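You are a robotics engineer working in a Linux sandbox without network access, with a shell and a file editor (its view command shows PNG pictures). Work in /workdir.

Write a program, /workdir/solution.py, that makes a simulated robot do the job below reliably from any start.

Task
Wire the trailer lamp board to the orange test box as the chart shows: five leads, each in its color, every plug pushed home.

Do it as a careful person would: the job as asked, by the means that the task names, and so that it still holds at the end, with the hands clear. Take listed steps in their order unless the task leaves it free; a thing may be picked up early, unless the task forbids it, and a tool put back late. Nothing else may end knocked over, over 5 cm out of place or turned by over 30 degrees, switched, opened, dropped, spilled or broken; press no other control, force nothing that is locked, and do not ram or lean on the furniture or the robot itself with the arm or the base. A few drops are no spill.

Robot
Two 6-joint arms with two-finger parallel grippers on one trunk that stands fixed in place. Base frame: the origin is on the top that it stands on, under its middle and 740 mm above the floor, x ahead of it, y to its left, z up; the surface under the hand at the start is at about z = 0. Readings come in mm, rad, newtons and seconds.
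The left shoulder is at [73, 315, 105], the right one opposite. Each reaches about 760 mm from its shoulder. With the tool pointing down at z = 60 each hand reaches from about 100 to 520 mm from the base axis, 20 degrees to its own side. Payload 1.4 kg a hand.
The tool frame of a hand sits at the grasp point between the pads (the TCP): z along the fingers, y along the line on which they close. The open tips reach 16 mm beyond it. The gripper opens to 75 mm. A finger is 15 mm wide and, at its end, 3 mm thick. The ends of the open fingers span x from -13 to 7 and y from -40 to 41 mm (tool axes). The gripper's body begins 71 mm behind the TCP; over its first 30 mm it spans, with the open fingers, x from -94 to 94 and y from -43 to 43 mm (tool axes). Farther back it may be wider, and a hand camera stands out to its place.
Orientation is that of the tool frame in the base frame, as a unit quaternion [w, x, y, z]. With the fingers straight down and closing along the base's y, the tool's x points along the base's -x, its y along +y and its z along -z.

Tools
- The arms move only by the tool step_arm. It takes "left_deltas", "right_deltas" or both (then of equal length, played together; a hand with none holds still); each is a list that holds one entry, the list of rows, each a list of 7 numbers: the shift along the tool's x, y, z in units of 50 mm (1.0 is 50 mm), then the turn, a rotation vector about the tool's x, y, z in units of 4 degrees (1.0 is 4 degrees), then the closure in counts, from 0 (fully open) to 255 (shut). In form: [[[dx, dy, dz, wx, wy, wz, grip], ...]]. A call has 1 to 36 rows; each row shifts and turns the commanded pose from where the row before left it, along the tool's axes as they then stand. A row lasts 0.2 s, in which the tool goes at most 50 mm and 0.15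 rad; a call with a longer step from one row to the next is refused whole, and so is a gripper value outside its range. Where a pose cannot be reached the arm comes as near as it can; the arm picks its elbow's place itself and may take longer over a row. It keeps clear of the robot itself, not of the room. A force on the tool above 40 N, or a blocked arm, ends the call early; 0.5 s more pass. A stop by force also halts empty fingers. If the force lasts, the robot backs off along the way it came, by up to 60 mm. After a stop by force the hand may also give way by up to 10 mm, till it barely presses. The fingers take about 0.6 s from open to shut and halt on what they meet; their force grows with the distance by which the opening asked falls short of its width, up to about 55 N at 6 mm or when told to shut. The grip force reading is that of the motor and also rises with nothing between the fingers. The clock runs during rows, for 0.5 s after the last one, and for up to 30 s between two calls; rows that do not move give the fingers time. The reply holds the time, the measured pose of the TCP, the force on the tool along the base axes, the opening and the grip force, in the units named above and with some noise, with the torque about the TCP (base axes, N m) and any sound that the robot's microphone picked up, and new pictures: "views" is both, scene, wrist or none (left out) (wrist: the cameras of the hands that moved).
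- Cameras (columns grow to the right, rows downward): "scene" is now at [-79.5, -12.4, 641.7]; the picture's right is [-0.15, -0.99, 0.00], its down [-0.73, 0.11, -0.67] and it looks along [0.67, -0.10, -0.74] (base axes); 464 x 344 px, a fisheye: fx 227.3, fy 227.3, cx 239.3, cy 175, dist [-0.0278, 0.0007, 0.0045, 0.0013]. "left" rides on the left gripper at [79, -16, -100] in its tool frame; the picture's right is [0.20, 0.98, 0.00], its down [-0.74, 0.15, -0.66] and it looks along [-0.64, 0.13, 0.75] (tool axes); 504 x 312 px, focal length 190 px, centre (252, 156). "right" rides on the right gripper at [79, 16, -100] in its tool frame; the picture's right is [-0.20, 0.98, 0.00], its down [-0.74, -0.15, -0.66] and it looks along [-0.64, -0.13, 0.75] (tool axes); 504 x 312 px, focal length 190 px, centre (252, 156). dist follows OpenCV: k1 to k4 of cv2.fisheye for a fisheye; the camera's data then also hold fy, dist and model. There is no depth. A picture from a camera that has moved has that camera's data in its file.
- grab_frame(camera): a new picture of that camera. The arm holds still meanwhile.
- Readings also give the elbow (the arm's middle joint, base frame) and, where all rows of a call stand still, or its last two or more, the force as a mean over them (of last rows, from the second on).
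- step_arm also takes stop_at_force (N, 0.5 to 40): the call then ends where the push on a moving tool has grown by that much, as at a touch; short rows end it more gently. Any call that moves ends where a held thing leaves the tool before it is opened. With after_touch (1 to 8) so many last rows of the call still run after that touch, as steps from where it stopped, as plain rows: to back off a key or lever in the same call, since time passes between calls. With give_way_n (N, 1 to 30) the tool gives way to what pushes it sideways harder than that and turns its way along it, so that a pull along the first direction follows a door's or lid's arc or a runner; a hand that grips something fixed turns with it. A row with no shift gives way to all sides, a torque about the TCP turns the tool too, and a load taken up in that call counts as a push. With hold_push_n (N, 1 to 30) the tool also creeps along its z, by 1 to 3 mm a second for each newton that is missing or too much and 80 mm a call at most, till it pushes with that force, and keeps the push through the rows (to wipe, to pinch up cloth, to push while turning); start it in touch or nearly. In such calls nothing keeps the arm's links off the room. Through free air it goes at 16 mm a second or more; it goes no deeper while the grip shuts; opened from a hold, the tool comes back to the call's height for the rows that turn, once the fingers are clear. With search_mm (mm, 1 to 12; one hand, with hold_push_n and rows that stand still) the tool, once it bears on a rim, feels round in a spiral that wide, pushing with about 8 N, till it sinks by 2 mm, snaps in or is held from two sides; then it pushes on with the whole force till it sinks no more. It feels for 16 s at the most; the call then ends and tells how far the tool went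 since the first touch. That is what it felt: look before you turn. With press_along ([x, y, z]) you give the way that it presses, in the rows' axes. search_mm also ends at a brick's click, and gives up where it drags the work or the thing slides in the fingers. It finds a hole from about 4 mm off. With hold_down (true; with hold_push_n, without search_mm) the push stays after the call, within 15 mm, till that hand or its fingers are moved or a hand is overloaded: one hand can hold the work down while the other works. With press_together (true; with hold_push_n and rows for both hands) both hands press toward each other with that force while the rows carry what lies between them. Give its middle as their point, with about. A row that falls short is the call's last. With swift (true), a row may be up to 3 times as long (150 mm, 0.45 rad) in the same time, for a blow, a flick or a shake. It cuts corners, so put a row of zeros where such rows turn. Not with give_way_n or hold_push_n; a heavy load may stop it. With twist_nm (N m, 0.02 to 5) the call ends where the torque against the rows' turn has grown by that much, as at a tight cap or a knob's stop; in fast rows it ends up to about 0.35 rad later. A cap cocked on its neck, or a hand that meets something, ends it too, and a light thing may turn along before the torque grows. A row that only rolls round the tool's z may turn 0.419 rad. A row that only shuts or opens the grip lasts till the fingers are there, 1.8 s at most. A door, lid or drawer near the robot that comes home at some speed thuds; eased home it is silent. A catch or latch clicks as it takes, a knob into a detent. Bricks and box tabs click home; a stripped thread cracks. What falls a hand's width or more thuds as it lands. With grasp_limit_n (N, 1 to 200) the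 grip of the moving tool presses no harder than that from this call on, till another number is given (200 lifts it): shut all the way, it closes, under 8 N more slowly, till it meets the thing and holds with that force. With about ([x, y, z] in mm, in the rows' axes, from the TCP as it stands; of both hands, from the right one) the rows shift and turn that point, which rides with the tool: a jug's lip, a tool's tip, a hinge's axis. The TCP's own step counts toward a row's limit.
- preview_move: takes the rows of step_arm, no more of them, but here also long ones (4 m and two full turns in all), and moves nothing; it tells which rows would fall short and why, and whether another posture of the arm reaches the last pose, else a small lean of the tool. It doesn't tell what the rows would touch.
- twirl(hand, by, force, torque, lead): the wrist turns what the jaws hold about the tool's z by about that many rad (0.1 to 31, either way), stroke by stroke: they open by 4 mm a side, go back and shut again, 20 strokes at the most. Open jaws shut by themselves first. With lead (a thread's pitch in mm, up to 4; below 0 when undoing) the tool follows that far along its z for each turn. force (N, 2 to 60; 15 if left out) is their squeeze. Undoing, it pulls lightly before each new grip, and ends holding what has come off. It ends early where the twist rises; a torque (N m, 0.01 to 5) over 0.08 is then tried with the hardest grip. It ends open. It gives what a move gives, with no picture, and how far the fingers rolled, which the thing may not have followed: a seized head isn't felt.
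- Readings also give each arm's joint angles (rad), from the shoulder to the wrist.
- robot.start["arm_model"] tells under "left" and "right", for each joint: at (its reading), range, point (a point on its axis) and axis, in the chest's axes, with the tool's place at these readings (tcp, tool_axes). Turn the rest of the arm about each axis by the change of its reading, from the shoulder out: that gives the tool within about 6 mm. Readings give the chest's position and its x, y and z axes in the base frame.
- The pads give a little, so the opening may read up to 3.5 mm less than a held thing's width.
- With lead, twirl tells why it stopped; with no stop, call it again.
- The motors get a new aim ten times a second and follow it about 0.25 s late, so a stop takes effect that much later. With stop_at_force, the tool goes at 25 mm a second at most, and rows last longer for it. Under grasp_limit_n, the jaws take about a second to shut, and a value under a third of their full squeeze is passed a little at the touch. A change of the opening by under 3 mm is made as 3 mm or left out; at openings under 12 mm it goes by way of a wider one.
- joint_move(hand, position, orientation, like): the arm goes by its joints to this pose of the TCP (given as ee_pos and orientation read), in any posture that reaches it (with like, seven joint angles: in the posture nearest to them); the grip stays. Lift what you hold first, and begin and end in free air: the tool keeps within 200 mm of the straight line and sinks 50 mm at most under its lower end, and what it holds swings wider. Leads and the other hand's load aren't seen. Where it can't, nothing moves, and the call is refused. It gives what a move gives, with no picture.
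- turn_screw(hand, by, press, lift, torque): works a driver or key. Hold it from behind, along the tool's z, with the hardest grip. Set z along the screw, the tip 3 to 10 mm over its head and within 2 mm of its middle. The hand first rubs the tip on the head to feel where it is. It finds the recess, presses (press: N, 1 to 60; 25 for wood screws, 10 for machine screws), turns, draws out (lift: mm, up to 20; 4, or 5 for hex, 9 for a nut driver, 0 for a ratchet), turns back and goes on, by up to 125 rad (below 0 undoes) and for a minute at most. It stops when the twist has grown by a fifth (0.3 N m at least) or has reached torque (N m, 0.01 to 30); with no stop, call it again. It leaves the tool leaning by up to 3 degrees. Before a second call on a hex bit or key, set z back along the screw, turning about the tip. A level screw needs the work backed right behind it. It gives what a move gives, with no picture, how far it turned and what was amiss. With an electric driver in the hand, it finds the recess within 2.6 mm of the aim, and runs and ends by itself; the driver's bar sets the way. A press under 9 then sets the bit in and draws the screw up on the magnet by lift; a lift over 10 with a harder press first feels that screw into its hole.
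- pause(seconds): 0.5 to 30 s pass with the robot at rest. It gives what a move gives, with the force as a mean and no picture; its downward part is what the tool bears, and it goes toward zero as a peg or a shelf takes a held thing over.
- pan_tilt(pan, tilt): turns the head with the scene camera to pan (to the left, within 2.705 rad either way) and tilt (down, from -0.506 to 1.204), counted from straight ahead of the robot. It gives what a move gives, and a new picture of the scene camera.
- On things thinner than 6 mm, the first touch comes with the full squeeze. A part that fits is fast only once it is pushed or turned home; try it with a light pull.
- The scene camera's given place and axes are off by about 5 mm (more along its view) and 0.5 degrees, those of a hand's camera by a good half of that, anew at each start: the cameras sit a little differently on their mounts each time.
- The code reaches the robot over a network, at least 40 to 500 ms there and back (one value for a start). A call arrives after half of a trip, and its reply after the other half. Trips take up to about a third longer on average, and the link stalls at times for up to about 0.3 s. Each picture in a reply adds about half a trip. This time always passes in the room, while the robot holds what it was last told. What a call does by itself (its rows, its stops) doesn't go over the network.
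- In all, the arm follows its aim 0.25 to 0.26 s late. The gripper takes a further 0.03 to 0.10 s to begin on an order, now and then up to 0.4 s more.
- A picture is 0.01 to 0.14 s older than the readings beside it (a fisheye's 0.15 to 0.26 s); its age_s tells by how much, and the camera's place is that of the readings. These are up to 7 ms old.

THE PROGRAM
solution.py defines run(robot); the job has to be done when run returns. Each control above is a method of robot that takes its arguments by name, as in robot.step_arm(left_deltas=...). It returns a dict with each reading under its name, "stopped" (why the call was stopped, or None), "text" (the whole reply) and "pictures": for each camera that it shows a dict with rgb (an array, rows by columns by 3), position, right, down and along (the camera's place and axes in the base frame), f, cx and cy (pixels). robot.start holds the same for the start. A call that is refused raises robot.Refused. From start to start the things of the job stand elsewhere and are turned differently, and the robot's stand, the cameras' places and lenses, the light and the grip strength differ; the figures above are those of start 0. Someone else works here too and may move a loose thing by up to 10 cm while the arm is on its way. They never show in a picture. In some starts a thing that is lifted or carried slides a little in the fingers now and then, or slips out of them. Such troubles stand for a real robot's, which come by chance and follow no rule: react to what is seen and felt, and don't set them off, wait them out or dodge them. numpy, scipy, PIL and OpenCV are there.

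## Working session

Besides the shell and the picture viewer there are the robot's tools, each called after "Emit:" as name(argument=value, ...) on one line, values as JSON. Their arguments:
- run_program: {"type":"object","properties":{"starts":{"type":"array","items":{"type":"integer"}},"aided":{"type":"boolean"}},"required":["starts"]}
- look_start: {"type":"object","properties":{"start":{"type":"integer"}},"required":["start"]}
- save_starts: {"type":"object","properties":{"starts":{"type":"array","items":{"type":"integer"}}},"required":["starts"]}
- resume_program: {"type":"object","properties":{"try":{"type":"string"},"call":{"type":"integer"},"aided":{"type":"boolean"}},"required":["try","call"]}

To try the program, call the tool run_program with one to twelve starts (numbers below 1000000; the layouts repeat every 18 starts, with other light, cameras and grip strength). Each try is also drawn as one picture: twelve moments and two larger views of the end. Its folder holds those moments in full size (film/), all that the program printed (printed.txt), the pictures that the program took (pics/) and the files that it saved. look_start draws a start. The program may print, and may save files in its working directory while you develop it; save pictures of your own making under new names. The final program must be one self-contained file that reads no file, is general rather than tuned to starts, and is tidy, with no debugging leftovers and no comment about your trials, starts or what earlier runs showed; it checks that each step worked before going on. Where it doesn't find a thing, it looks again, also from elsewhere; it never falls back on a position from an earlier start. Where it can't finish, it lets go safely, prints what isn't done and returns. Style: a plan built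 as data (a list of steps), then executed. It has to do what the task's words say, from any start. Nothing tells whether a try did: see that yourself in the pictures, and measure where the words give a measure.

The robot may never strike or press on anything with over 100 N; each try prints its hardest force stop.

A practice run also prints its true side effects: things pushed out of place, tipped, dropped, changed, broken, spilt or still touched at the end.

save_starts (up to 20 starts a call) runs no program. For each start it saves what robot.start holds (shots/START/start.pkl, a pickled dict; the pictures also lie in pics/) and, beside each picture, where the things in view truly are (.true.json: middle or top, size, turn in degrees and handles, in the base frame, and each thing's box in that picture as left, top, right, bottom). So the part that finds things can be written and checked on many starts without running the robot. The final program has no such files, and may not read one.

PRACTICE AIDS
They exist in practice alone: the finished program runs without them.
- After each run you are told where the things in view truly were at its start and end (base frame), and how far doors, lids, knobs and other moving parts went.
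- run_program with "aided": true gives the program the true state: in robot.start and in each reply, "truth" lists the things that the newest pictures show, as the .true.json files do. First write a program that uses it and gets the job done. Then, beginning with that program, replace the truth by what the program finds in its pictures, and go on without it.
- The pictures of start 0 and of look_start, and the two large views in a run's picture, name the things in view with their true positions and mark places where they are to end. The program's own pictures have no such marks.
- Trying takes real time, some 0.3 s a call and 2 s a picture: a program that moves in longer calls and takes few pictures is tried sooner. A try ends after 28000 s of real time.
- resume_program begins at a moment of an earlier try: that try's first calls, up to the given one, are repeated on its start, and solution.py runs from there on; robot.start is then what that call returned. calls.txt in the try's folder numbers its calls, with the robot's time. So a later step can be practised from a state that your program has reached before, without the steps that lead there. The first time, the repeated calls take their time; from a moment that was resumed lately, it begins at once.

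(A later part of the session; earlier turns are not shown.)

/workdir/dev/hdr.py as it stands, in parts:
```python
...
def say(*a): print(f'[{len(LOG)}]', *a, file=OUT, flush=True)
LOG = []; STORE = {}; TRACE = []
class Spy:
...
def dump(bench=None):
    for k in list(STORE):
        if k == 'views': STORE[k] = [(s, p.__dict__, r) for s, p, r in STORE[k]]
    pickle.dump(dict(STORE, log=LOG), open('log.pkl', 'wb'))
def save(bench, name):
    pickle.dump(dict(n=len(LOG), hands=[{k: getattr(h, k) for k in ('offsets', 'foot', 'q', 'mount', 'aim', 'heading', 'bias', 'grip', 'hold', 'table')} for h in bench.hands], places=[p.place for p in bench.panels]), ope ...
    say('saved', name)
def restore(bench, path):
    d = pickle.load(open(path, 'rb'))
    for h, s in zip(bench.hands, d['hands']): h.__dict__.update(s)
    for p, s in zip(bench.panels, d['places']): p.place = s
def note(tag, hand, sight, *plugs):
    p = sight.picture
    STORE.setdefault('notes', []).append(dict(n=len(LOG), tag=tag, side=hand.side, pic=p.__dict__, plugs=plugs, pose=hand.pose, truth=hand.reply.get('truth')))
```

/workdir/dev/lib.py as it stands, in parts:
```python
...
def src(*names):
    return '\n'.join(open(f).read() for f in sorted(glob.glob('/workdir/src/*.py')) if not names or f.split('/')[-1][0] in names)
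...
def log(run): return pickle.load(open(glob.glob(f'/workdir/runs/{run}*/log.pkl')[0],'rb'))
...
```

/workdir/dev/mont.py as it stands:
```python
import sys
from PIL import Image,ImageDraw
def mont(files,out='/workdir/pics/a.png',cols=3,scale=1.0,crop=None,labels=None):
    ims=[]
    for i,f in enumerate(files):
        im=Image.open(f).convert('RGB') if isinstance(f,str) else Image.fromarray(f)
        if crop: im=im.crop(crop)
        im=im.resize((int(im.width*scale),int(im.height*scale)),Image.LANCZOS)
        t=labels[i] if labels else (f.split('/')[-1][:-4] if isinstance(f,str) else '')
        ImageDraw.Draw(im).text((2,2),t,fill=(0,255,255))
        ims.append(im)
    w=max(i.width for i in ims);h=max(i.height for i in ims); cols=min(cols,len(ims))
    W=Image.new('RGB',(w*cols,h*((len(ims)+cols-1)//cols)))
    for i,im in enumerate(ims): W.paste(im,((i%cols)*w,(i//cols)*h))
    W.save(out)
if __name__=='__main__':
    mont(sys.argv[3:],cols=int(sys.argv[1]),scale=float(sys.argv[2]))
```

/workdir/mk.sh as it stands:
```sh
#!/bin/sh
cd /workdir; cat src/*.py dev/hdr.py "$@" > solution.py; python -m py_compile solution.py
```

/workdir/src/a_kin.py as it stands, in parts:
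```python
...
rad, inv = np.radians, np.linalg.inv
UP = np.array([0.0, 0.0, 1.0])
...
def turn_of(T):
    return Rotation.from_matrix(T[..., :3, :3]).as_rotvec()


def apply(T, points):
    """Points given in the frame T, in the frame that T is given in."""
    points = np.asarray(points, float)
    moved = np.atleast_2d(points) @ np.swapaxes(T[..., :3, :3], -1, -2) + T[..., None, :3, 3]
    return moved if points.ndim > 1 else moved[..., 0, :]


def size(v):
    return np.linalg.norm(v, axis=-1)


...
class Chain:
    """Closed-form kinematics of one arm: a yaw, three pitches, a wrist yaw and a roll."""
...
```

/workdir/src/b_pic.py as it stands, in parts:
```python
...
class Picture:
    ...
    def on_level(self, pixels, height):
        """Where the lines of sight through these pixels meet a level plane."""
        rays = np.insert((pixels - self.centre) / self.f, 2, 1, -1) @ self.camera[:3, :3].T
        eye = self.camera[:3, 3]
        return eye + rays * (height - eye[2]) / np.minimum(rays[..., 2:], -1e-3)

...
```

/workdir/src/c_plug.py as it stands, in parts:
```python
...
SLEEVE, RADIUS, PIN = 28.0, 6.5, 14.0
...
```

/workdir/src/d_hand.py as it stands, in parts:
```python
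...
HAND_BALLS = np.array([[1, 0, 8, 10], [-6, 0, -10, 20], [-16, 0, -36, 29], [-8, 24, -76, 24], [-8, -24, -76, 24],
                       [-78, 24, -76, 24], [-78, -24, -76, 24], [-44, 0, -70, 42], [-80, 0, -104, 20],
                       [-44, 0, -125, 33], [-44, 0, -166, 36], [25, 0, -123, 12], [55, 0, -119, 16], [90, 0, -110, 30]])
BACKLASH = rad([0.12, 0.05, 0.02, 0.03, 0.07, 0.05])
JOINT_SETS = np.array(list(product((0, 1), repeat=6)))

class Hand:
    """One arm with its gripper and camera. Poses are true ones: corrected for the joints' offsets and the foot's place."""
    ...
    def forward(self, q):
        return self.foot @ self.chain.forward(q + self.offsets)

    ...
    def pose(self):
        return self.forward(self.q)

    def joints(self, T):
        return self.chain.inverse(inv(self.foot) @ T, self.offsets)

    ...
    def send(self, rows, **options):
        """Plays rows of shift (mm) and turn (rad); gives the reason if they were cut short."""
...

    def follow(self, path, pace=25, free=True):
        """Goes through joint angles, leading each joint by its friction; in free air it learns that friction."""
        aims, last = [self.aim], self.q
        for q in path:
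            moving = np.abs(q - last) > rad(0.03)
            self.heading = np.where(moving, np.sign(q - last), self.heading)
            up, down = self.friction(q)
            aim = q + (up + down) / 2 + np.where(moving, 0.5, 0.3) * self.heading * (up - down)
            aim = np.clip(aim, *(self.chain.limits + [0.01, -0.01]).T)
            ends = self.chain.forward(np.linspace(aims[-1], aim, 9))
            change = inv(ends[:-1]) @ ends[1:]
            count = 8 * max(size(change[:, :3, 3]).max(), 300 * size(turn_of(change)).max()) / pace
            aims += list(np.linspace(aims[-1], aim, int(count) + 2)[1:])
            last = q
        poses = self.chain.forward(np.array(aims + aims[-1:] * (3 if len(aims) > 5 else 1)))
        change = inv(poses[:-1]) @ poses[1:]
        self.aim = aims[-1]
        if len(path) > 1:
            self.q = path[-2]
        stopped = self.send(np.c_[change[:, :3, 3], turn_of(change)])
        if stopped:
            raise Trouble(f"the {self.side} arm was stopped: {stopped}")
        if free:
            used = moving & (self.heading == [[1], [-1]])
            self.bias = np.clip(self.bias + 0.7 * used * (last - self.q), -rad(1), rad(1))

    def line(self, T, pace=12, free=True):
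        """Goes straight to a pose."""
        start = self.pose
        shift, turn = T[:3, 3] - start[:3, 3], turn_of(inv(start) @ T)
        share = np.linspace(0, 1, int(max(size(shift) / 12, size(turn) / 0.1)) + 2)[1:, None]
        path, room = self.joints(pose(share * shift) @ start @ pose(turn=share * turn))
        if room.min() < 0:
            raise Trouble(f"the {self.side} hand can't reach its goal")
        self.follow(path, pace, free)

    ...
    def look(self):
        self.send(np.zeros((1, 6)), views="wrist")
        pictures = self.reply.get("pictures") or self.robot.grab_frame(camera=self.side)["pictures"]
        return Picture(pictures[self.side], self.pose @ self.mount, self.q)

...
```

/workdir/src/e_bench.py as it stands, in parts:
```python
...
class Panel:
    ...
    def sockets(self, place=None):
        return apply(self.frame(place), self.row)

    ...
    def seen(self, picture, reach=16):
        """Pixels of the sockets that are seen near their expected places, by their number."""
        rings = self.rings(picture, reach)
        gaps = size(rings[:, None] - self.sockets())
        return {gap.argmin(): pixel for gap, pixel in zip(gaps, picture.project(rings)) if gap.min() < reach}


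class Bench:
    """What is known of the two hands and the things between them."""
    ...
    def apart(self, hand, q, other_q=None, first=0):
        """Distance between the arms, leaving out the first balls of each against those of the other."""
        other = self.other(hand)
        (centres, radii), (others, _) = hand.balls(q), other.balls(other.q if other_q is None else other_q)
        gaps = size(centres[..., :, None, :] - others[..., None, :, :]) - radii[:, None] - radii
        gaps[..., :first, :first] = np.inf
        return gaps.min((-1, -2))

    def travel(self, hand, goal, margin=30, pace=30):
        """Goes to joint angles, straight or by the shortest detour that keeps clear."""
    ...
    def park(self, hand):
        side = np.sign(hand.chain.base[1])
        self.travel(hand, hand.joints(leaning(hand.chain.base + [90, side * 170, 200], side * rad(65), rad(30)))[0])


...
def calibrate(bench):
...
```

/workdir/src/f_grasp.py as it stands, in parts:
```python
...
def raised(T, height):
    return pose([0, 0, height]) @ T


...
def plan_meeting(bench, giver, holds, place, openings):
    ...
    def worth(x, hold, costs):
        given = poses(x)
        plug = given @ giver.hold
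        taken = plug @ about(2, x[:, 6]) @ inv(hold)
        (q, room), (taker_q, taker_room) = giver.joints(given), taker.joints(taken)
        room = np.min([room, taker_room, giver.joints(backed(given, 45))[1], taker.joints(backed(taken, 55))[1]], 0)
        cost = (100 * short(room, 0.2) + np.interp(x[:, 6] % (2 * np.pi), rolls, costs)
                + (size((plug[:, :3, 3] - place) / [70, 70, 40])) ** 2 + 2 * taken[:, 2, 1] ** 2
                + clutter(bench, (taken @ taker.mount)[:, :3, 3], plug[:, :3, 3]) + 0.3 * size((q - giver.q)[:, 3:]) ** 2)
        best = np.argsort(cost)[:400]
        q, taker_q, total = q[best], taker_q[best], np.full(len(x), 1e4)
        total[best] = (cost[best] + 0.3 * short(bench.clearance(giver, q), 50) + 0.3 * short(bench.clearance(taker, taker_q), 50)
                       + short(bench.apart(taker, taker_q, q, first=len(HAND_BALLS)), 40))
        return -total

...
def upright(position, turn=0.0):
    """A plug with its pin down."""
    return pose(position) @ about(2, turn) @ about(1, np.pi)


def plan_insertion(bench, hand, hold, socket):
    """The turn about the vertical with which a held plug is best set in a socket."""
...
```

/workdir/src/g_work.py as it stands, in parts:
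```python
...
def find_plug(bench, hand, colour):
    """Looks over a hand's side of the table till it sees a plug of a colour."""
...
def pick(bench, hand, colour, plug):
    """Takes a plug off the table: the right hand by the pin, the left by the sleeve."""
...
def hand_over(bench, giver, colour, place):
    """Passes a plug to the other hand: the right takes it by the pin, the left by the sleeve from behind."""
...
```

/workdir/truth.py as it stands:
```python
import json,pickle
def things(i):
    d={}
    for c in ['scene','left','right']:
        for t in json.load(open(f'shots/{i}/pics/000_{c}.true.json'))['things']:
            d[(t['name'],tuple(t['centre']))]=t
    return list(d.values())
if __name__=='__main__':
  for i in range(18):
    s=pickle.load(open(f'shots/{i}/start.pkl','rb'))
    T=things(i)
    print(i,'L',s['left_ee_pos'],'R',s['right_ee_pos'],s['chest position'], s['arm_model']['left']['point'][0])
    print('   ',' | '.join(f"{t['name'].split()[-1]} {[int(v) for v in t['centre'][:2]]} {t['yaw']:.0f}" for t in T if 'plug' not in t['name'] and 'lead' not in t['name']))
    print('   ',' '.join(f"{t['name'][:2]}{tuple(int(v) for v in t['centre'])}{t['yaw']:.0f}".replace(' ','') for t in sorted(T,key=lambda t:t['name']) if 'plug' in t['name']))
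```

View /workdir/pics/a.png

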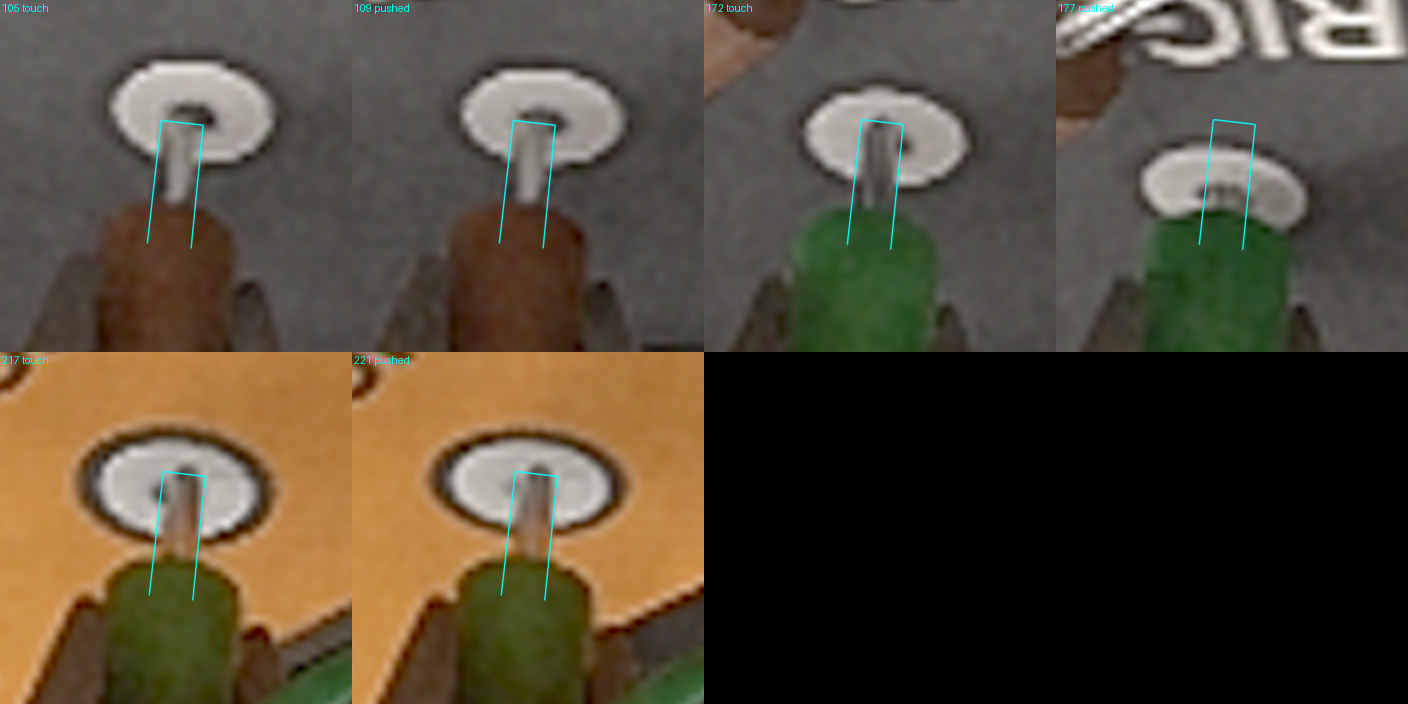

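```bash
cd /workdir && cat > /tmp/v9.py <<'E'
exec(open('/workdir/dev/lib.py').read()); exec(src())
for run in ('019_start0','019_start7'):
    D=log(run); L=[r for r in D['log'] if r['call']=='step_arm']
    for side in ('left','right'):
        c=Chain(D['start'],side); X=[];Y=[]
        for d,r in zip(D['D'],L):
            if d[0]!=side: continue
            q=d[2]; T=c.forward(q); T2=c.forward(q+1e-4*np.eye(6)); J=np.c_[(T2[:,:3,3]-T[:3,3])/1000,turn_of(T2@inv(T))]/1e-4
            X.append(d[1]-q); Y.append(-J@np.r_[r[side+'_ft_force'],r[side+'_ft_torque']])
        X=np.array(X).reshape(3,37,6)[:,2:]; Y=np.array(Y).reshape(3,37,6)[:,2:]; X=X-X.mean(1,keepdims=True); Y=Y-Y.mean(1,keepdims=True)
        K=(X*Y).sum((0,1))/(X*X).sum((0,1)); print(run,side,K.round(1),'res',(Y-K*X).std((0,1)),'sig',Y.std((0,1)))
E
python /tmp/v9.py
```

```text
019_start0 left [ 27.7  39.2  45.6  15.5 -10.9   7.9] res [0.22 0.25 0.41 0.26 0.16 0.06] sig [0.26 0.45 0.67 0.32 0.19 0.09]
019_start0 right [ 34.5  44.5  52.9  20.3 -12.7   8.9] res [0.21 0.25 0.33 0.21 0.16 0.05] sig [0.28 0.47 0.69 0.31 0.2  0.08]
019_start7 left [ 34.6  36.9  50.3  15.5 -19.5   8.6] res [0.22 0.28 0.36 0.26 0.18 0.06] sig [0.31 0.47 0.68 0.32 0.23 0.09]
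019_start7 right [ 33.9  40.2  49.3  16.6 -15.5   8.6] res [0.24 0.26 0.34 0.25 0.18 0.06] sig [0.32 0.46 0.67 0.32 0.23 0.09]
```

```bash
cd /workdir && python - <<'E'
s=open('src/d_hand.py').read()
s=s.replace("def follow(self, path, pace=25, free=True):","def follow(self, path, pace=25, free=True, load=0):")
s=s.replace("aim = q + (up + down) / 2 +","aim = q + load + (up + down) / 2 +")
s=s.replace('''        if free:
            used''','''        LOG[-1].update(aim=self.aim, goal=last, side=self.side, q=self.q, pace=pace, free=free)  #dev
        if free and pace > 12:
            self.bias = 0.5 * self.bias
        elif free:
            used''')
s=s.replace('''    def line(self''','''    def levers(self, point):
        """How a point of the hand shifts and the hand turns with each joint."""
        moved = self.forward(self.q + 1e-3 * np.eye(6))
        return np.c_[apply(moved, point) - apply(self.pose, point), turn_of(moved @ inv(self.pose))].T / 1e-3

    def load(self, point, force):
        """By how much the aims have to lead the soft joints for a point of the hand to give a force."""
        return force @ self.levers(point)[:3] / STIFFNESS

    def line(self''')
s=s.replace("JOINT_SETS =","STIFFNESS = np.array([45, 45, 50, 17, 12, 8]) * 1000\nJOINT_SETS =")
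open('src/d_hand.py','w').write(s)
s=open('src/e_bench.py').read()
s=s.replace('''        gaps = size(centres[..., :, None, :] - others[..., None, :, :]) - radii[:, None] - radii
''','''        radii[len(HAND_BALLS):] += 18
        gaps = size(centres[..., :, None, :] - others[..., None, :, :]) - radii[:, None] - radii
''')
open('src/e_bench.py','w').write(s)
s=open('src/f_grasp.py').read()
s=s.replace("first=len(HAND_BALLS)), 40))","first=len(HAND_BALLS)), 25))")
open('src/f_grasp.py','w').write(s)
E
cat > dev/g6.py <<'E'
def run(robot):
    try:
        bench=Bench(Spy(robot))
        calibrate(bench); save(bench,'cal')
        yb=bench.box.place[1]; box,board=bench.panels; colour='green'
        plug=find_plug(bench,bench.right,colour)
        pick(bench,bench.right,colour,plug)
        hand_over(bench,bench.right,colour,np.array([230,yb-150,190]))
        bench.park(bench.right); save(bench,'passed')
        hand=bench.left; tip=apply(hand.hold,[0,0,PIN]); D=STORE['D']=[]
        for panel,index in ((board,4),(box,3),(box,0)):
            socket=panel.sockets()[index]+[0,20,0]; turn=plan_insertion(bench,hand,hand.hold,socket)
            over=lambda h: upright(socket+(PIN+h)*UP,turn)@inv(hand.hold)
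            bench.travel(hand,hand.joints(over(60))[0],pace=20); hand.line(over(5)); hand.line(over(-2),free=False)
            q=hand.q
            for F in ((0,0,-5),(0,0,-10),(0,0,-20),(4,0,-20),(-4,0,-20),(0,4,-20),(0,-4,-20),(0,0,-10),(0,0,0)):
                hand.follow([q],pace=6,free=False,load=hand.load(tip,np.array(F))); hand.send(np.zeros((4,6)))
                D.append((F,hand.aim,hand.reading,hand.levers(tip),hand.reply['left_ft_force'],hand.reply['left_ft_torque']))
                say(F,np.array(hand.reply['left_ft_force']),apply(hand.pose,tip)-socket,np.degrees(turn_of(hand.pose@inv(over(0)))),np.degrees(hand.aim-hand.reading))
            hand.line(over(60))
    except Exception: say(traceback.format_exc())
    finally: dump()
E
./mk.sh dev/g6.py
```

```text
(no output)
```

Emit:
run_program(starts=[0], aided=true)

```text
start 0: the program ran to its end; ended at 326 s after 142 calls; force stops 0; side effects: tw green b is still touched; tw brown lead is still touched; tw green lead is still touched; picture: runs/021_start0/film.png
truly, at the start (base frame, mm): white test lead middle [333.0, 497.0, 2.0]; white bullet plug middle [206.0, 479.0, 7.0], turned 106.0 degrees; white bullet plug middle [215.0, 448.0, 7.0], turned 106.0 degrees; brown test lead middle [335.0, -290.0, 6.0]; brown bullet plug middle [213.0, -320.0, 7.0], turned 109.0 degrees; brown bullet plug middle [223.0, -350.0, 7.0], turned 109.0 degrees; yellow test lead middle [420.0, 562.0, 2.0]; yellow bullet plug middle [293.0, 551.0, 7.0], turned 101.0 degrees; yellow bullet plug middle [299.0, 521.0, 7.0], turned 109.0 degrees; green test lead middle [486.0, -372.0, 2.0]; green bullet plug middle [382.0, -298.0, 7.0], turned 62.0 degrees; green bullet plug middle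 [367.0, -326.0, 6.0], turned 62.0 degrees; blue test lead middle [537.0, 323.0, 2.0]; trailer lamp board middle [368.0, 38.0, 46.0], turned -89.0 degrees; wiring chart middle [545.0, 32.0, 133.0], turned -90.0 degrees; five way test box middle [220.0, 40.0, 24.0], turned -90.0 degrees
truly, at the end (base frame, mm): brown test lead middle [240.0, 141.0, 56.0]; brown bullet plug middle [295.0, 30.0, 7.0], turned 15.0 degrees; brown bullet plug middle [126.0, 112.0, 7.0], turned -37.0 degrees; green test lead middle [339.0, 41.0, 82.0]; green bullet plug middle [446.0, -97.0, 22.0], turned 133.0 degrees; green bullet plug middle [230.0, 161.0, 74.0], turned 146.0 degrees; five way test box middle [220.0, 40.0, 24.0], turned -90.0 degrees; trailer lamp board middle [368.0, 38.0, 46.0], turned -89.0 degrees; wiring chart middle [545.0, 32.0, 133.0], turned -90.0 degrees
```

```bash
cd /workdir; tail -n +5 runs/021_start0/out.txt | grep -v 'meet\|insertion cost\|closed' | cut -c1-150
```

```text
[55] pick green [ 354.7 -319.3    6.5] cost 0.7 angle 115.0
[58]    seen 0.61 [ 0.  -0.2 -3.2]
[60]    seen 0.43 [ 0.  -0.  -0.5]
[62]    settle [1.  0.8] 
[63]    down [-0.9 -0.  -1.7]
[69]    seen 1.01 [ 2.  -1.3  2.3] [ 0.9 -1.2  0. ]
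[71]    seen 0.93 [ 2.1 -1.4  3.3] [-0.2 -0.5 -0. ]
[80]    settle [2.2 1.9 1.6 1.4 1.  1.1 1.1 1.1 0.7] [-0.1  0.1 -0.   0.   0.1  0.2  0.  -0.1  0.  -0.4 -1.   0. ]
[84]    hold left score 0.42 off [-1.2  0.2  0.3] angle [24.9 23.2] opening 11.8
[85] saved passed
[90] (0, 0, -5) [-1.   0.1  7.4] [-1.1  0.4 -2.2] [-0.4 -0.1 -0.3] [-0.1  2.3  1.2  1.  -0.9 -0.3]
[92] (0, 0, -10) [-4.   4.8 17.3] [-0.8  0.7 -3.6] [ 0.2  0.2 -0.1] [-0.2  6.6  2.9  2.5  0.2  0.6]
[94] (0, 0, -20) [-2.6  0.7 29.8] [ -2.5   3.1 -12.7] [ 0.7  0.6 -0.1] [-0.2  9.7  6.   3.5 -0.8  0.3]
[96] (4, 0, -20) [-7.   2.9 26.4] [ -0.9   3.8 -12.4] [ 1.1  0.8 -0.2] [-1.9  8.8  5.   2.1  2.4 -1.1]
[98] (-4, 0, -20) [ 5.2  3.1 24.7] [ -7.2   2.6 -14.2] [ 1.9  0.1 -0.8] [ 1.4  9.6  5.5  6.6 -5.1  1.6]
[100] (0, 4, -20) [-4.4  1.4 29.5] [ -3.3   5.6 -14.5] [ 0.9  1.7 -0.2] [-1.2  9.7  5.8  7.4  0.5 -0.1]
[102] (0, -4, -20) [-0.5  5.5 25.7] [ -4.5  -0.  -11.1] [ 1.5 -0.4 -0.2] [ 0.9  8.7  4.6  1.1 -3.9  1.6]
[104] (0, 0, -10) [ 0.5 -1.2 13.5] [-0.6 -0.5 -3.6] [-0.1  0.1 -0.2] [-0.3  4.   2.7  2.7 -1.8 -0.5]
[106] (0, 0, 0) [ 3.9 -6.2  1.4] [ 0.   0.4 -0.3] [-0.4 -0.2 -0.1] [-0.1 -1.2  0.1  1.4  0.7 -0.4]
[112] (0, 0, -5) [-1.9  1.9  9.9] [-1.6 -0.3 -2. ] [ 0.4  0.2 -0.2] [-0.1  2.6  1.6  0.6 -0.6 -0.3]
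[114] (0, 0, -10) [-2.   1.4 11.2] [-1.6 -0.3 -2. ] [ 0.4  0.2 -0.2] [-0.3  3.   2.   1.5 -0.6 -0.3]
[116] (0, 0, -20) [-1.9  1.7 28.7] [-3.4  3.1 -9.1] [ 1.6  0.9 -0.3] [-0.2  6.2  5.   3.4 -0.8 -0.2]
[118] (4, 0, -20) [-5.9  2.2 25.5] [-0.5  2.  -8. ] [1.2 0.8 0.1] [-1.1  5.9  4.4  1.3  2.8 -0.5]
[120] (-4, 0, -20) [ 2.4  3.  28.8] [-6.   3.  -9.9] [ 2.2  0.4 -0.6] [ 0.9  6.4  5.6  6.2 -3.7  1.8]
[122] (0, 4, -20) [-2.7  0.6 29.2] [-3.4  4.5 -9.9] [ 1.6  1.4 -0.1] [-0.7  6.3  6.1  5.5  1.2 -1.1]
[124] (0, -4, -20) [-2.1  7.6 24.4] [-3.5 -0.8 -7.7] [ 1.3  0.3 -0.3] [ 0.7  5.7  3.9 -0.4 -1.8  1. ]
[126] (0, 0, -10) [-0.9  1.2 11.1] [-1.2 -1.6 -2.6] [ 0.2  0.3 -0.2] [-0.3  2.9  2.1  3.  -0.8 -0.5]
[128] (0, 0, 0) [-1.2  1.3  0.7] [-1.5 -0.8  0. ] [ 0.4  0.3 -0.2] [ 0.3 -0.9 -0.9  0.5  0.6 -0.4]
[134] (0, 0, -5) [-2.7 -0.6 11.3] [-1.7  1.3 -1.5] [ 0.2  0.3 -0. ] [-0.2  1.6  1.9  0.3  0.7 -0.3]
[136] (0, 0, -10) [-3.1  1.1 14.8] [-2.4  1.7 -4.1] [0.6 0.9 0.1] [-0.2  2.1  2.3  1.1 -0.2  0.5]
[138] (0, 0, -20) [-1.6  1.9 25.4] [-4.5  3.2 -6.7] [0.9 1.4 0.1] [-0.3  3.7  5.2  2.6  0.3 -0.6]
[140] (4, 0, -20) [-4.6  1.  21.7] [-1.7  2.1 -4.7] [0.6 0.9 0.2] [-0.6  3.4  4.3 -0.5  2.6 -1.8]
[142] Traceback (most recent call last):
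  File "solution.py", line 1075, in run
    hand.follow([q],pace=6,free=False,load=hand.load(tip,np.array(F))); hand.send(np.zeros((4,6)))
    ~~~~~~~~~~~^^^^^^^^^^^^^^^^^^^^^^^^^^^^^^^^^^^^^^^^^^^^^^^^^^^^^^^
  File "solution.py", line 432, in follow
    raise Trouble(f"the {self.side} arm was stopped: {stopped}")
<run_path>.Trouble: the left arm was stopped: out of reach
```

```bash
cd /workdir && cat >> dev/hdr.py <<'E'
def resumed(robot, run, name):
    d = f'/workdir/runs/{run}/'
    spy = Spy(robot); now = robot.start; first = pickle.load(open(d + 'log.pkl', 'rb'))['start']
    spy.start = STORE['start'] = first
    relax = Hand.relax; Hand.relax = lambda s: None
    bench = Bench(spy); Hand.relax = relax
    restore(bench, d + name + '.pkl')
    for h in bench.hands: h.note(now)
    return bench
E
python - <<'E'
s=open('/workdir/dev/hdr.py').read()
s=s.replace("places=[p.place for p in bench.panels])","places=[p.place for p in bench.panels], plugged=[(bench.panels.index(p), i, c) for (p, i), c in bench.plugged.items()])")
s=s.replace("    for p, s in zip(bench.panels, d['places']): p.place = s\n","    for p, s in zip(bench.panels, d['places']): p.place = s\n    bench.plugged = {(bench.panels[p], i): c for p, i, c in d.get('plugged', [])}\n")
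open('/workdir/dev/hdr.py','w').write(s)
E
cat > dev/g7.py <<'E'
def run(robot):
    try:
        bench=resumed(robot,'021_start0','passed'); box,board=bench.panels
        hand=bench.left; tip=apply(hand.hold,[0,0,PIN]); rng=np.random.default_rng(1)
        for panel,index in ((board,4),(board,3),(box,4),(box,3),(box,2)):
            socket=panel.sockets()[index]; turn=plan_insertion(bench,hand,hand.hold,socket)
            over=lambda h,o=np.zeros(3): upright(socket+o+(PIN+h)*UP,turn)@inv(hand.hold)
            bench.travel(hand,hand.joints(over(40))[0],pace=20); hand.line(over(6))
            pic=hand.look(); seen=panel.seen(pic)
            if index in seen: socket=pic.on_level(seen[index],panel.height)
            for F,pitch,off in ((2,1.2,0),(2,1.2,2.5),(4,1.2,2.5),(1,1.2,2.5)):
                a=rng.uniform(0,6.28); o=off*np.array([np.cos(a),np.sin(a),0])
                hand.line(over(2,o)); hand.line(over(1,o))
                load=hand.load(tip,-F*UP); zs=[]
                hand.follow([hand.joints(over(-2,o))[0]],pace=3,free=False,load=load); zs.append((apply(hand.pose,tip)-socket)[2])
                for k in range(6):
                    t=np.arange(k*10+1,k*10+11)/10; r=0.8+pitch*t
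                    path=[hand.joints(over(-2,o+ri*np.array([np.cos(6.283*ti),np.sin(6.283*ti),0])))[0] for ti,ri in zip(t,r)]
                    hand.follow(path,pace=12,free=False,load=load); zs.append((apply(hand.pose,tip)-socket)[2])
                    if zs[-1]<-4.5: break
                say(F,off,np.array(zs),(apply(hand.pose,tip)-socket)[:2],np.array(hand.reply['left_ft_force']),round(hand.reply['time_s']))
                hand.line(raised(hand.pose,16),free=False)
            hand.line(over(40))
    except Exception: say(traceback.format_exc())
    finally: dump()
E
./mk.sh dev/g7.py
```

```text
(no output)
```

Emit:
resume_program(try="021_start0", call=85, aided=true)

```text
start 0: the program ran to its end; ended at 714 s after 191 calls; force stops 0; side effects: tw green b is still touched; tw brown lead is still touched; tw green lead is still touched; picture: runs/022_start0/film.png
truly, at the start (base frame, mm): white test lead middle [333.0, 497.0, 2.0]; white bullet plug middle [206.0, 479.0, 7.0], turned 106.0 degrees; white bullet plug middle [215.0, 448.0, 7.0], turned 106.0 degrees; brown test lead middle [335.0, -290.0, 6.0]; brown bullet plug middle [213.0, -320.0, 7.0], turned 109.0 degrees; brown bullet plug middle [223.0, -350.0, 7.0], turned 109.0 degrees; yellow test lead middle [420.0, 562.0, 2.0]; yellow bullet plug middle [293.0, 551.0, 7.0], turned 101.0 degrees; yellow bullet plug middle [299.0, 521.0, 7.0], turned 109.0 degrees; green test lead middle [486.0, -372.0, 2.0]; green bullet plug middle [382.0, -298.0, 7.0], turned 62.0 degrees; green bullet plug middle [367.0, -326.0, 6.0], turned 62.0 degrees; blue test lead middle [537.0, 323.0, 2.0]; trailer lamp board middle [368.0, 38.0, 46.0], turned -89.0 degrees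; wiring chart middle [545.0, 32.0, 133.0], turned -90.0 degrees; five way test box middle [220.0, 40.0, 24.0], turned -90.0 degrees
truly, at the end (base frame, mm): white test lead middle [333.0, 497.0, 2.0]; brown test lead middle [238.0, 18.0, 87.0]; brown bullet plug middle [254.0, -130.0, 8.0], turned -14.0 degrees; brown bullet plug middle [140.0, 137.0, 13.0], turned 1.0 degrees; green test lead middle [346.0, -76.0, 106.0]; green bullet plug middle [230.0, 42.0, 112.0], turned 155.0 degrees; five way test box middle [220.0, 40.0, 24.0], turned -90.0 degrees; trailer lamp board middle [368.0, 38.0, 46.0], turned -89.0 degrees; wiring chart middle [545.0, 32.0, 133.0], turned -90.0 degrees
```

```bash
cd /workdir; cat runs/022*/out.txt | grep -v 'insertion cost' | cut -c1-150
```

```text
[9] 2 0 [-3.3 -3.5 -4.  -4.6] [1.7 0.9] [ 3.1 -5.6  2.5] 225
[18] 2 2.5 [-1.7 -0.3 -0.9 -0.4 -4.1 -4.6] [1.4 0.3] [ 2.6 -6.8  5.7] 252
[23] 4 2.5 [-9.6 -7.8] [0.5 0.9] [ 3.2 -5.5  5.3] 266
[33] 1 2.5 [-1.2 -0.2 -2.5 -3.8 -3.3 -3.2 -3.1] [2.  0.6] [ 3.2 -7.3  4.1] 299
[45] 2 0 [-4.8 -4.5 -4.  -4.2 -4.8] [1.8 0.6] [ 2.6 -4.6  4.4] 331
[55] 2 2.5 [-1.7 -1.7 -1.8 -1.6 -1.1 -1.3 -1.1] [-2.1  2. ] [ 0.7 -4.9  5.6] 362
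[65] 4 2.5 [-2.2 -2.  -2.1 -2.2 -1.9 -1.7 -2.3] [ 2.7 -1.4] [ 1.  -3.3  8.5] 392
[75] 1 2.5 [-0.6 -1.2 -1.  -1.2 -3.5 -3.9 -3.7] [1.3 0.2] [ 3.8 -5.6  4.3] 420
[87] 2 0 [-5.1 -3.7 -3.9 -4.4 -4.9] [ 1.  -0.3] [ 1.4 -4.2  3.9] 450
[96] 2 2.5 [-0.7 -0.9 -0.7 -1.3 -0.9 -4.6] [ 1.7 -0.5] [ 0.6 -5.4  3.4] 474
[101] 4 2.5 [-4.4 -8.1] [ 1.  -0.2] [ 0.5 -4.   4.9] 484
[111] 1 2.5 [-1.2 -1.  -1.3 -0.8 -1.  -0.9 -0.9] [-1.2  0.1] [ 1.2 -3.6  3.4] 512
[122] 2 0 [-4.  -4.  -4.1 -4.5] [ 1.2 -0.1] [ 0.9 -4.9  3.4] 536
[129] 2 2.5 [-4.3 -3.3 -4.4 -5.2] [ 0.8 -0.4] [ 0.8 -3.5  3.8] 552
[139] 4 2.5 [-1.4 -1.4 -2.  -1.8 -2.1 -1.8 -1.7] [0.3 2.9] [ 0.3 -2.5  7.7] 580
[149] 1 2.5 [-1.4 -0.6 -1.5 -0.7 -1.1 -1.1 -0.6] [-1.5  0.7] [ 0.  -3.3  3.7] 607
[159] 2 0 [-3.9 -4.3 -5.2] [0.6 0.3] [ 0.8 -3.5  3.3] 627
[169] 2 2.5 [-1.4 -1.5 -1.4 -1.3 -1.3 -1.4 -1.2] [-3.5  1.7] [-1.  -2.9  6.4] 655
[179] 4 2.5 [-1.6 -1.3 -1.8 -1.6 -2.  -1.5 -2.1] [1.  3.6] [-0.9 -1.4  9. ] 683
[189] 1 2.5 [-1.6 -1.5 -1.3 -1.1 -1.6 -1.  -1.6] [-2.2  2.6] [-0.8 -2.4  4.6] 711
```

```bash
cd /workdir && python - <<'E'
from truth import things
import numpy as np
for i in range(18):
    T=things(i); b=[t for t in T if 'box' in t['name']][0]['centre']
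    s=f"{i:2d} box {b[0]:.0f},{b[1]:.0f} "
    for c in ('white','yellow','blue','brown','green'):
        L=[t for t in T if t['name']==c+' test lead']
        if L:
            k=np.array(L[0]['corners']); o=np.argsort(k[:,0]); p=k[o[:2]].mean(0); e=k[o[2:]].mean(0)
            s+=f"| {c[:2]} {p[0]-25:3.0f},{p[1]-b[1]:4.0f}>{e[0]:3.0f},{e[1]-b[1]:4.0f} {L[0]['top_z']:2.0f}"
        else: s+='| '+' '*23
    print(s)
E
```

```text
 0 box 220,40 | wh 208, 430>422, 480  6| ye 294, 502>514, 535  6| bl 411, 304>626, 264  6| br 216,-368>412,-298 15| gr 370,-363>566,-456  6Traceback (most recent call last):
  File "<stdin>", line 4, in <module>
IndexError: list index out of range
```

```bash
cd /workdir && python - <<'E'
from truth import things
import numpy as np
for i in range(18):
    T=things(i); b=[t for t in T if t['name']=='five way test box']
    b=b[0]['centre'] if b else [0]+[t for t in T if 'board' in t['name']][0]['centre'][1:]
    s=f"{i:2d} {b[0]:3.0f},{b[1]:3.0f}"
    for c in ('white','yellow','blue','brown','green'):
        L=[t for t in T if t['name']==c+' test lead']
        if L:
            k=np.array(L[0]['corners']); o=np.argsort(k[:,0]); p=k[o[:2]].mean(0); e=k[o[2:]].mean(0)
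            s+=f"|{c[:2]} {p[0]-25:3.0f},{p[1]-b[1]:4.0f}>{e[0]:3.0f},{e[1]-b[1]:4.0f} {L[0]['top_z']:2.0f}"
        else: s+='|'+' '*23
    print(s)
E
```

```text
 0 220, 40|wh 208, 430>422, 480  6|ye 294, 502>514, 535  6|bl 411, 304>626, 264  6|br 216,-368>412,-298 15|gr 370,-363>566,-456  6
 1   0,142|wh 332, 540>548, 516  9|ye 372, 482>586, 540  9|bl 474, 410>663, 514  6|br 504,-380>722,-393  6|gr 328,-471>536,-414  6
 2 257,140|wh 278, 436>494, 468  6|ye 358, 522>578, 537  6|bl 392, 322>593, 240  6|br 330,-313>542,-369  6|gr 278,-454>492,-494  6
 3   0,140|wh 292, 432>488, 525  6|ye 358, 319>564, 241  6|bl 381, 403>597, 364  6|br 494,-356>688,-261  6|gr 468,-496>654,-582  7
 4 270, 90|wh 258, 468>473, 471  8|ye 370, 481>588, 512  6|                       |br 312,-375>520,-443  6|gr 430,-335>649,-322  6
 5 220,240|wh 190, 538>394, 463  6|ye 258, 340>464, 382 11|bl 392, 416>570, 536  6|br 398,-344>604,-412  6|gr 292,-331>487,-237  6
 6 270,140|wh 254, 506>472, 516  7|ye 262, 410>458, 507  6|bl 470, 317>654, 430  6|br 384,-316>598,-367  6|gr 330,-393>540,-454  6
 7 220, 40|wh 212, 462>419, 512 10|ye 282, 488>496, 542  6|bl 366, 404>580, 450  6|br 382,-378>596,-420  6|gr 308,-504>520,-558  6
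 8   0,140|wh 432, 556>649, 586  6|ye 288, 417>496, 350  6|bl 416, 311>632, 270  6|br 256,-266>461,-192  6|gr 394,-516>596,-578  7
 9   0,141|wh 305, 432>465, 568  6|ye 396, 471>618, 473  6|bl 350, 312>561, 256  6|br 503,-372>720,-342  6|gr 326,-503>524,-420  6
10 270,240|                       |ye 376, 465>598, 464  6|bl 344, 372>562, 353  6|br 408,-335>602,-238  6|gr 278,-464>486,-530  6
11 270, 90|wh 336, 549>554, 537  6|ye 291, 340>486, 426  6|bl 386, 337>606, 346  6|br 291,-363>498,-295  6|gr 253,-500>463,-560  6
12   0,138|wh 250, 550>465, 508  6|ye 306, 387>518, 445  7|bl 346, 452>557, 393  8|br 337,-362>516,-482  6|gr 250,-358>456,-373 15
13 270, 90|wh 278, 448>468, 551  6|ye 479, 453>671, 346  6|bl 495, 370>660, 506  8|br 344,-386>555,-346 10|gr 389,-329>594,-404  7
14 220, 90|wh 210, 453>428, 471  6|ye 226, 371>448, 379  6|bl 420, 280>639, 261  6|br 210,-294>422,-351  6|gr 444,-342>656,-286  6
15 270,140|wh 447, 520>664, 550  6|ye 300, 350>522, 352  6|bl 246, 436>464, 412  6|br 433,-292>646,-344  6|gr 330,-464>529,-378  6
16 270,240|wh 278, 492>463, 602  6|ye 464, 344>684, 324  6|bl 240, 344>454, 390  6|br 450,-373>640,-478  8|gr 280,-431>497,-404  6Traceback (most recent call last):
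  File "<stdin>", line 5, in <module>
IndexError: list index out of range
```

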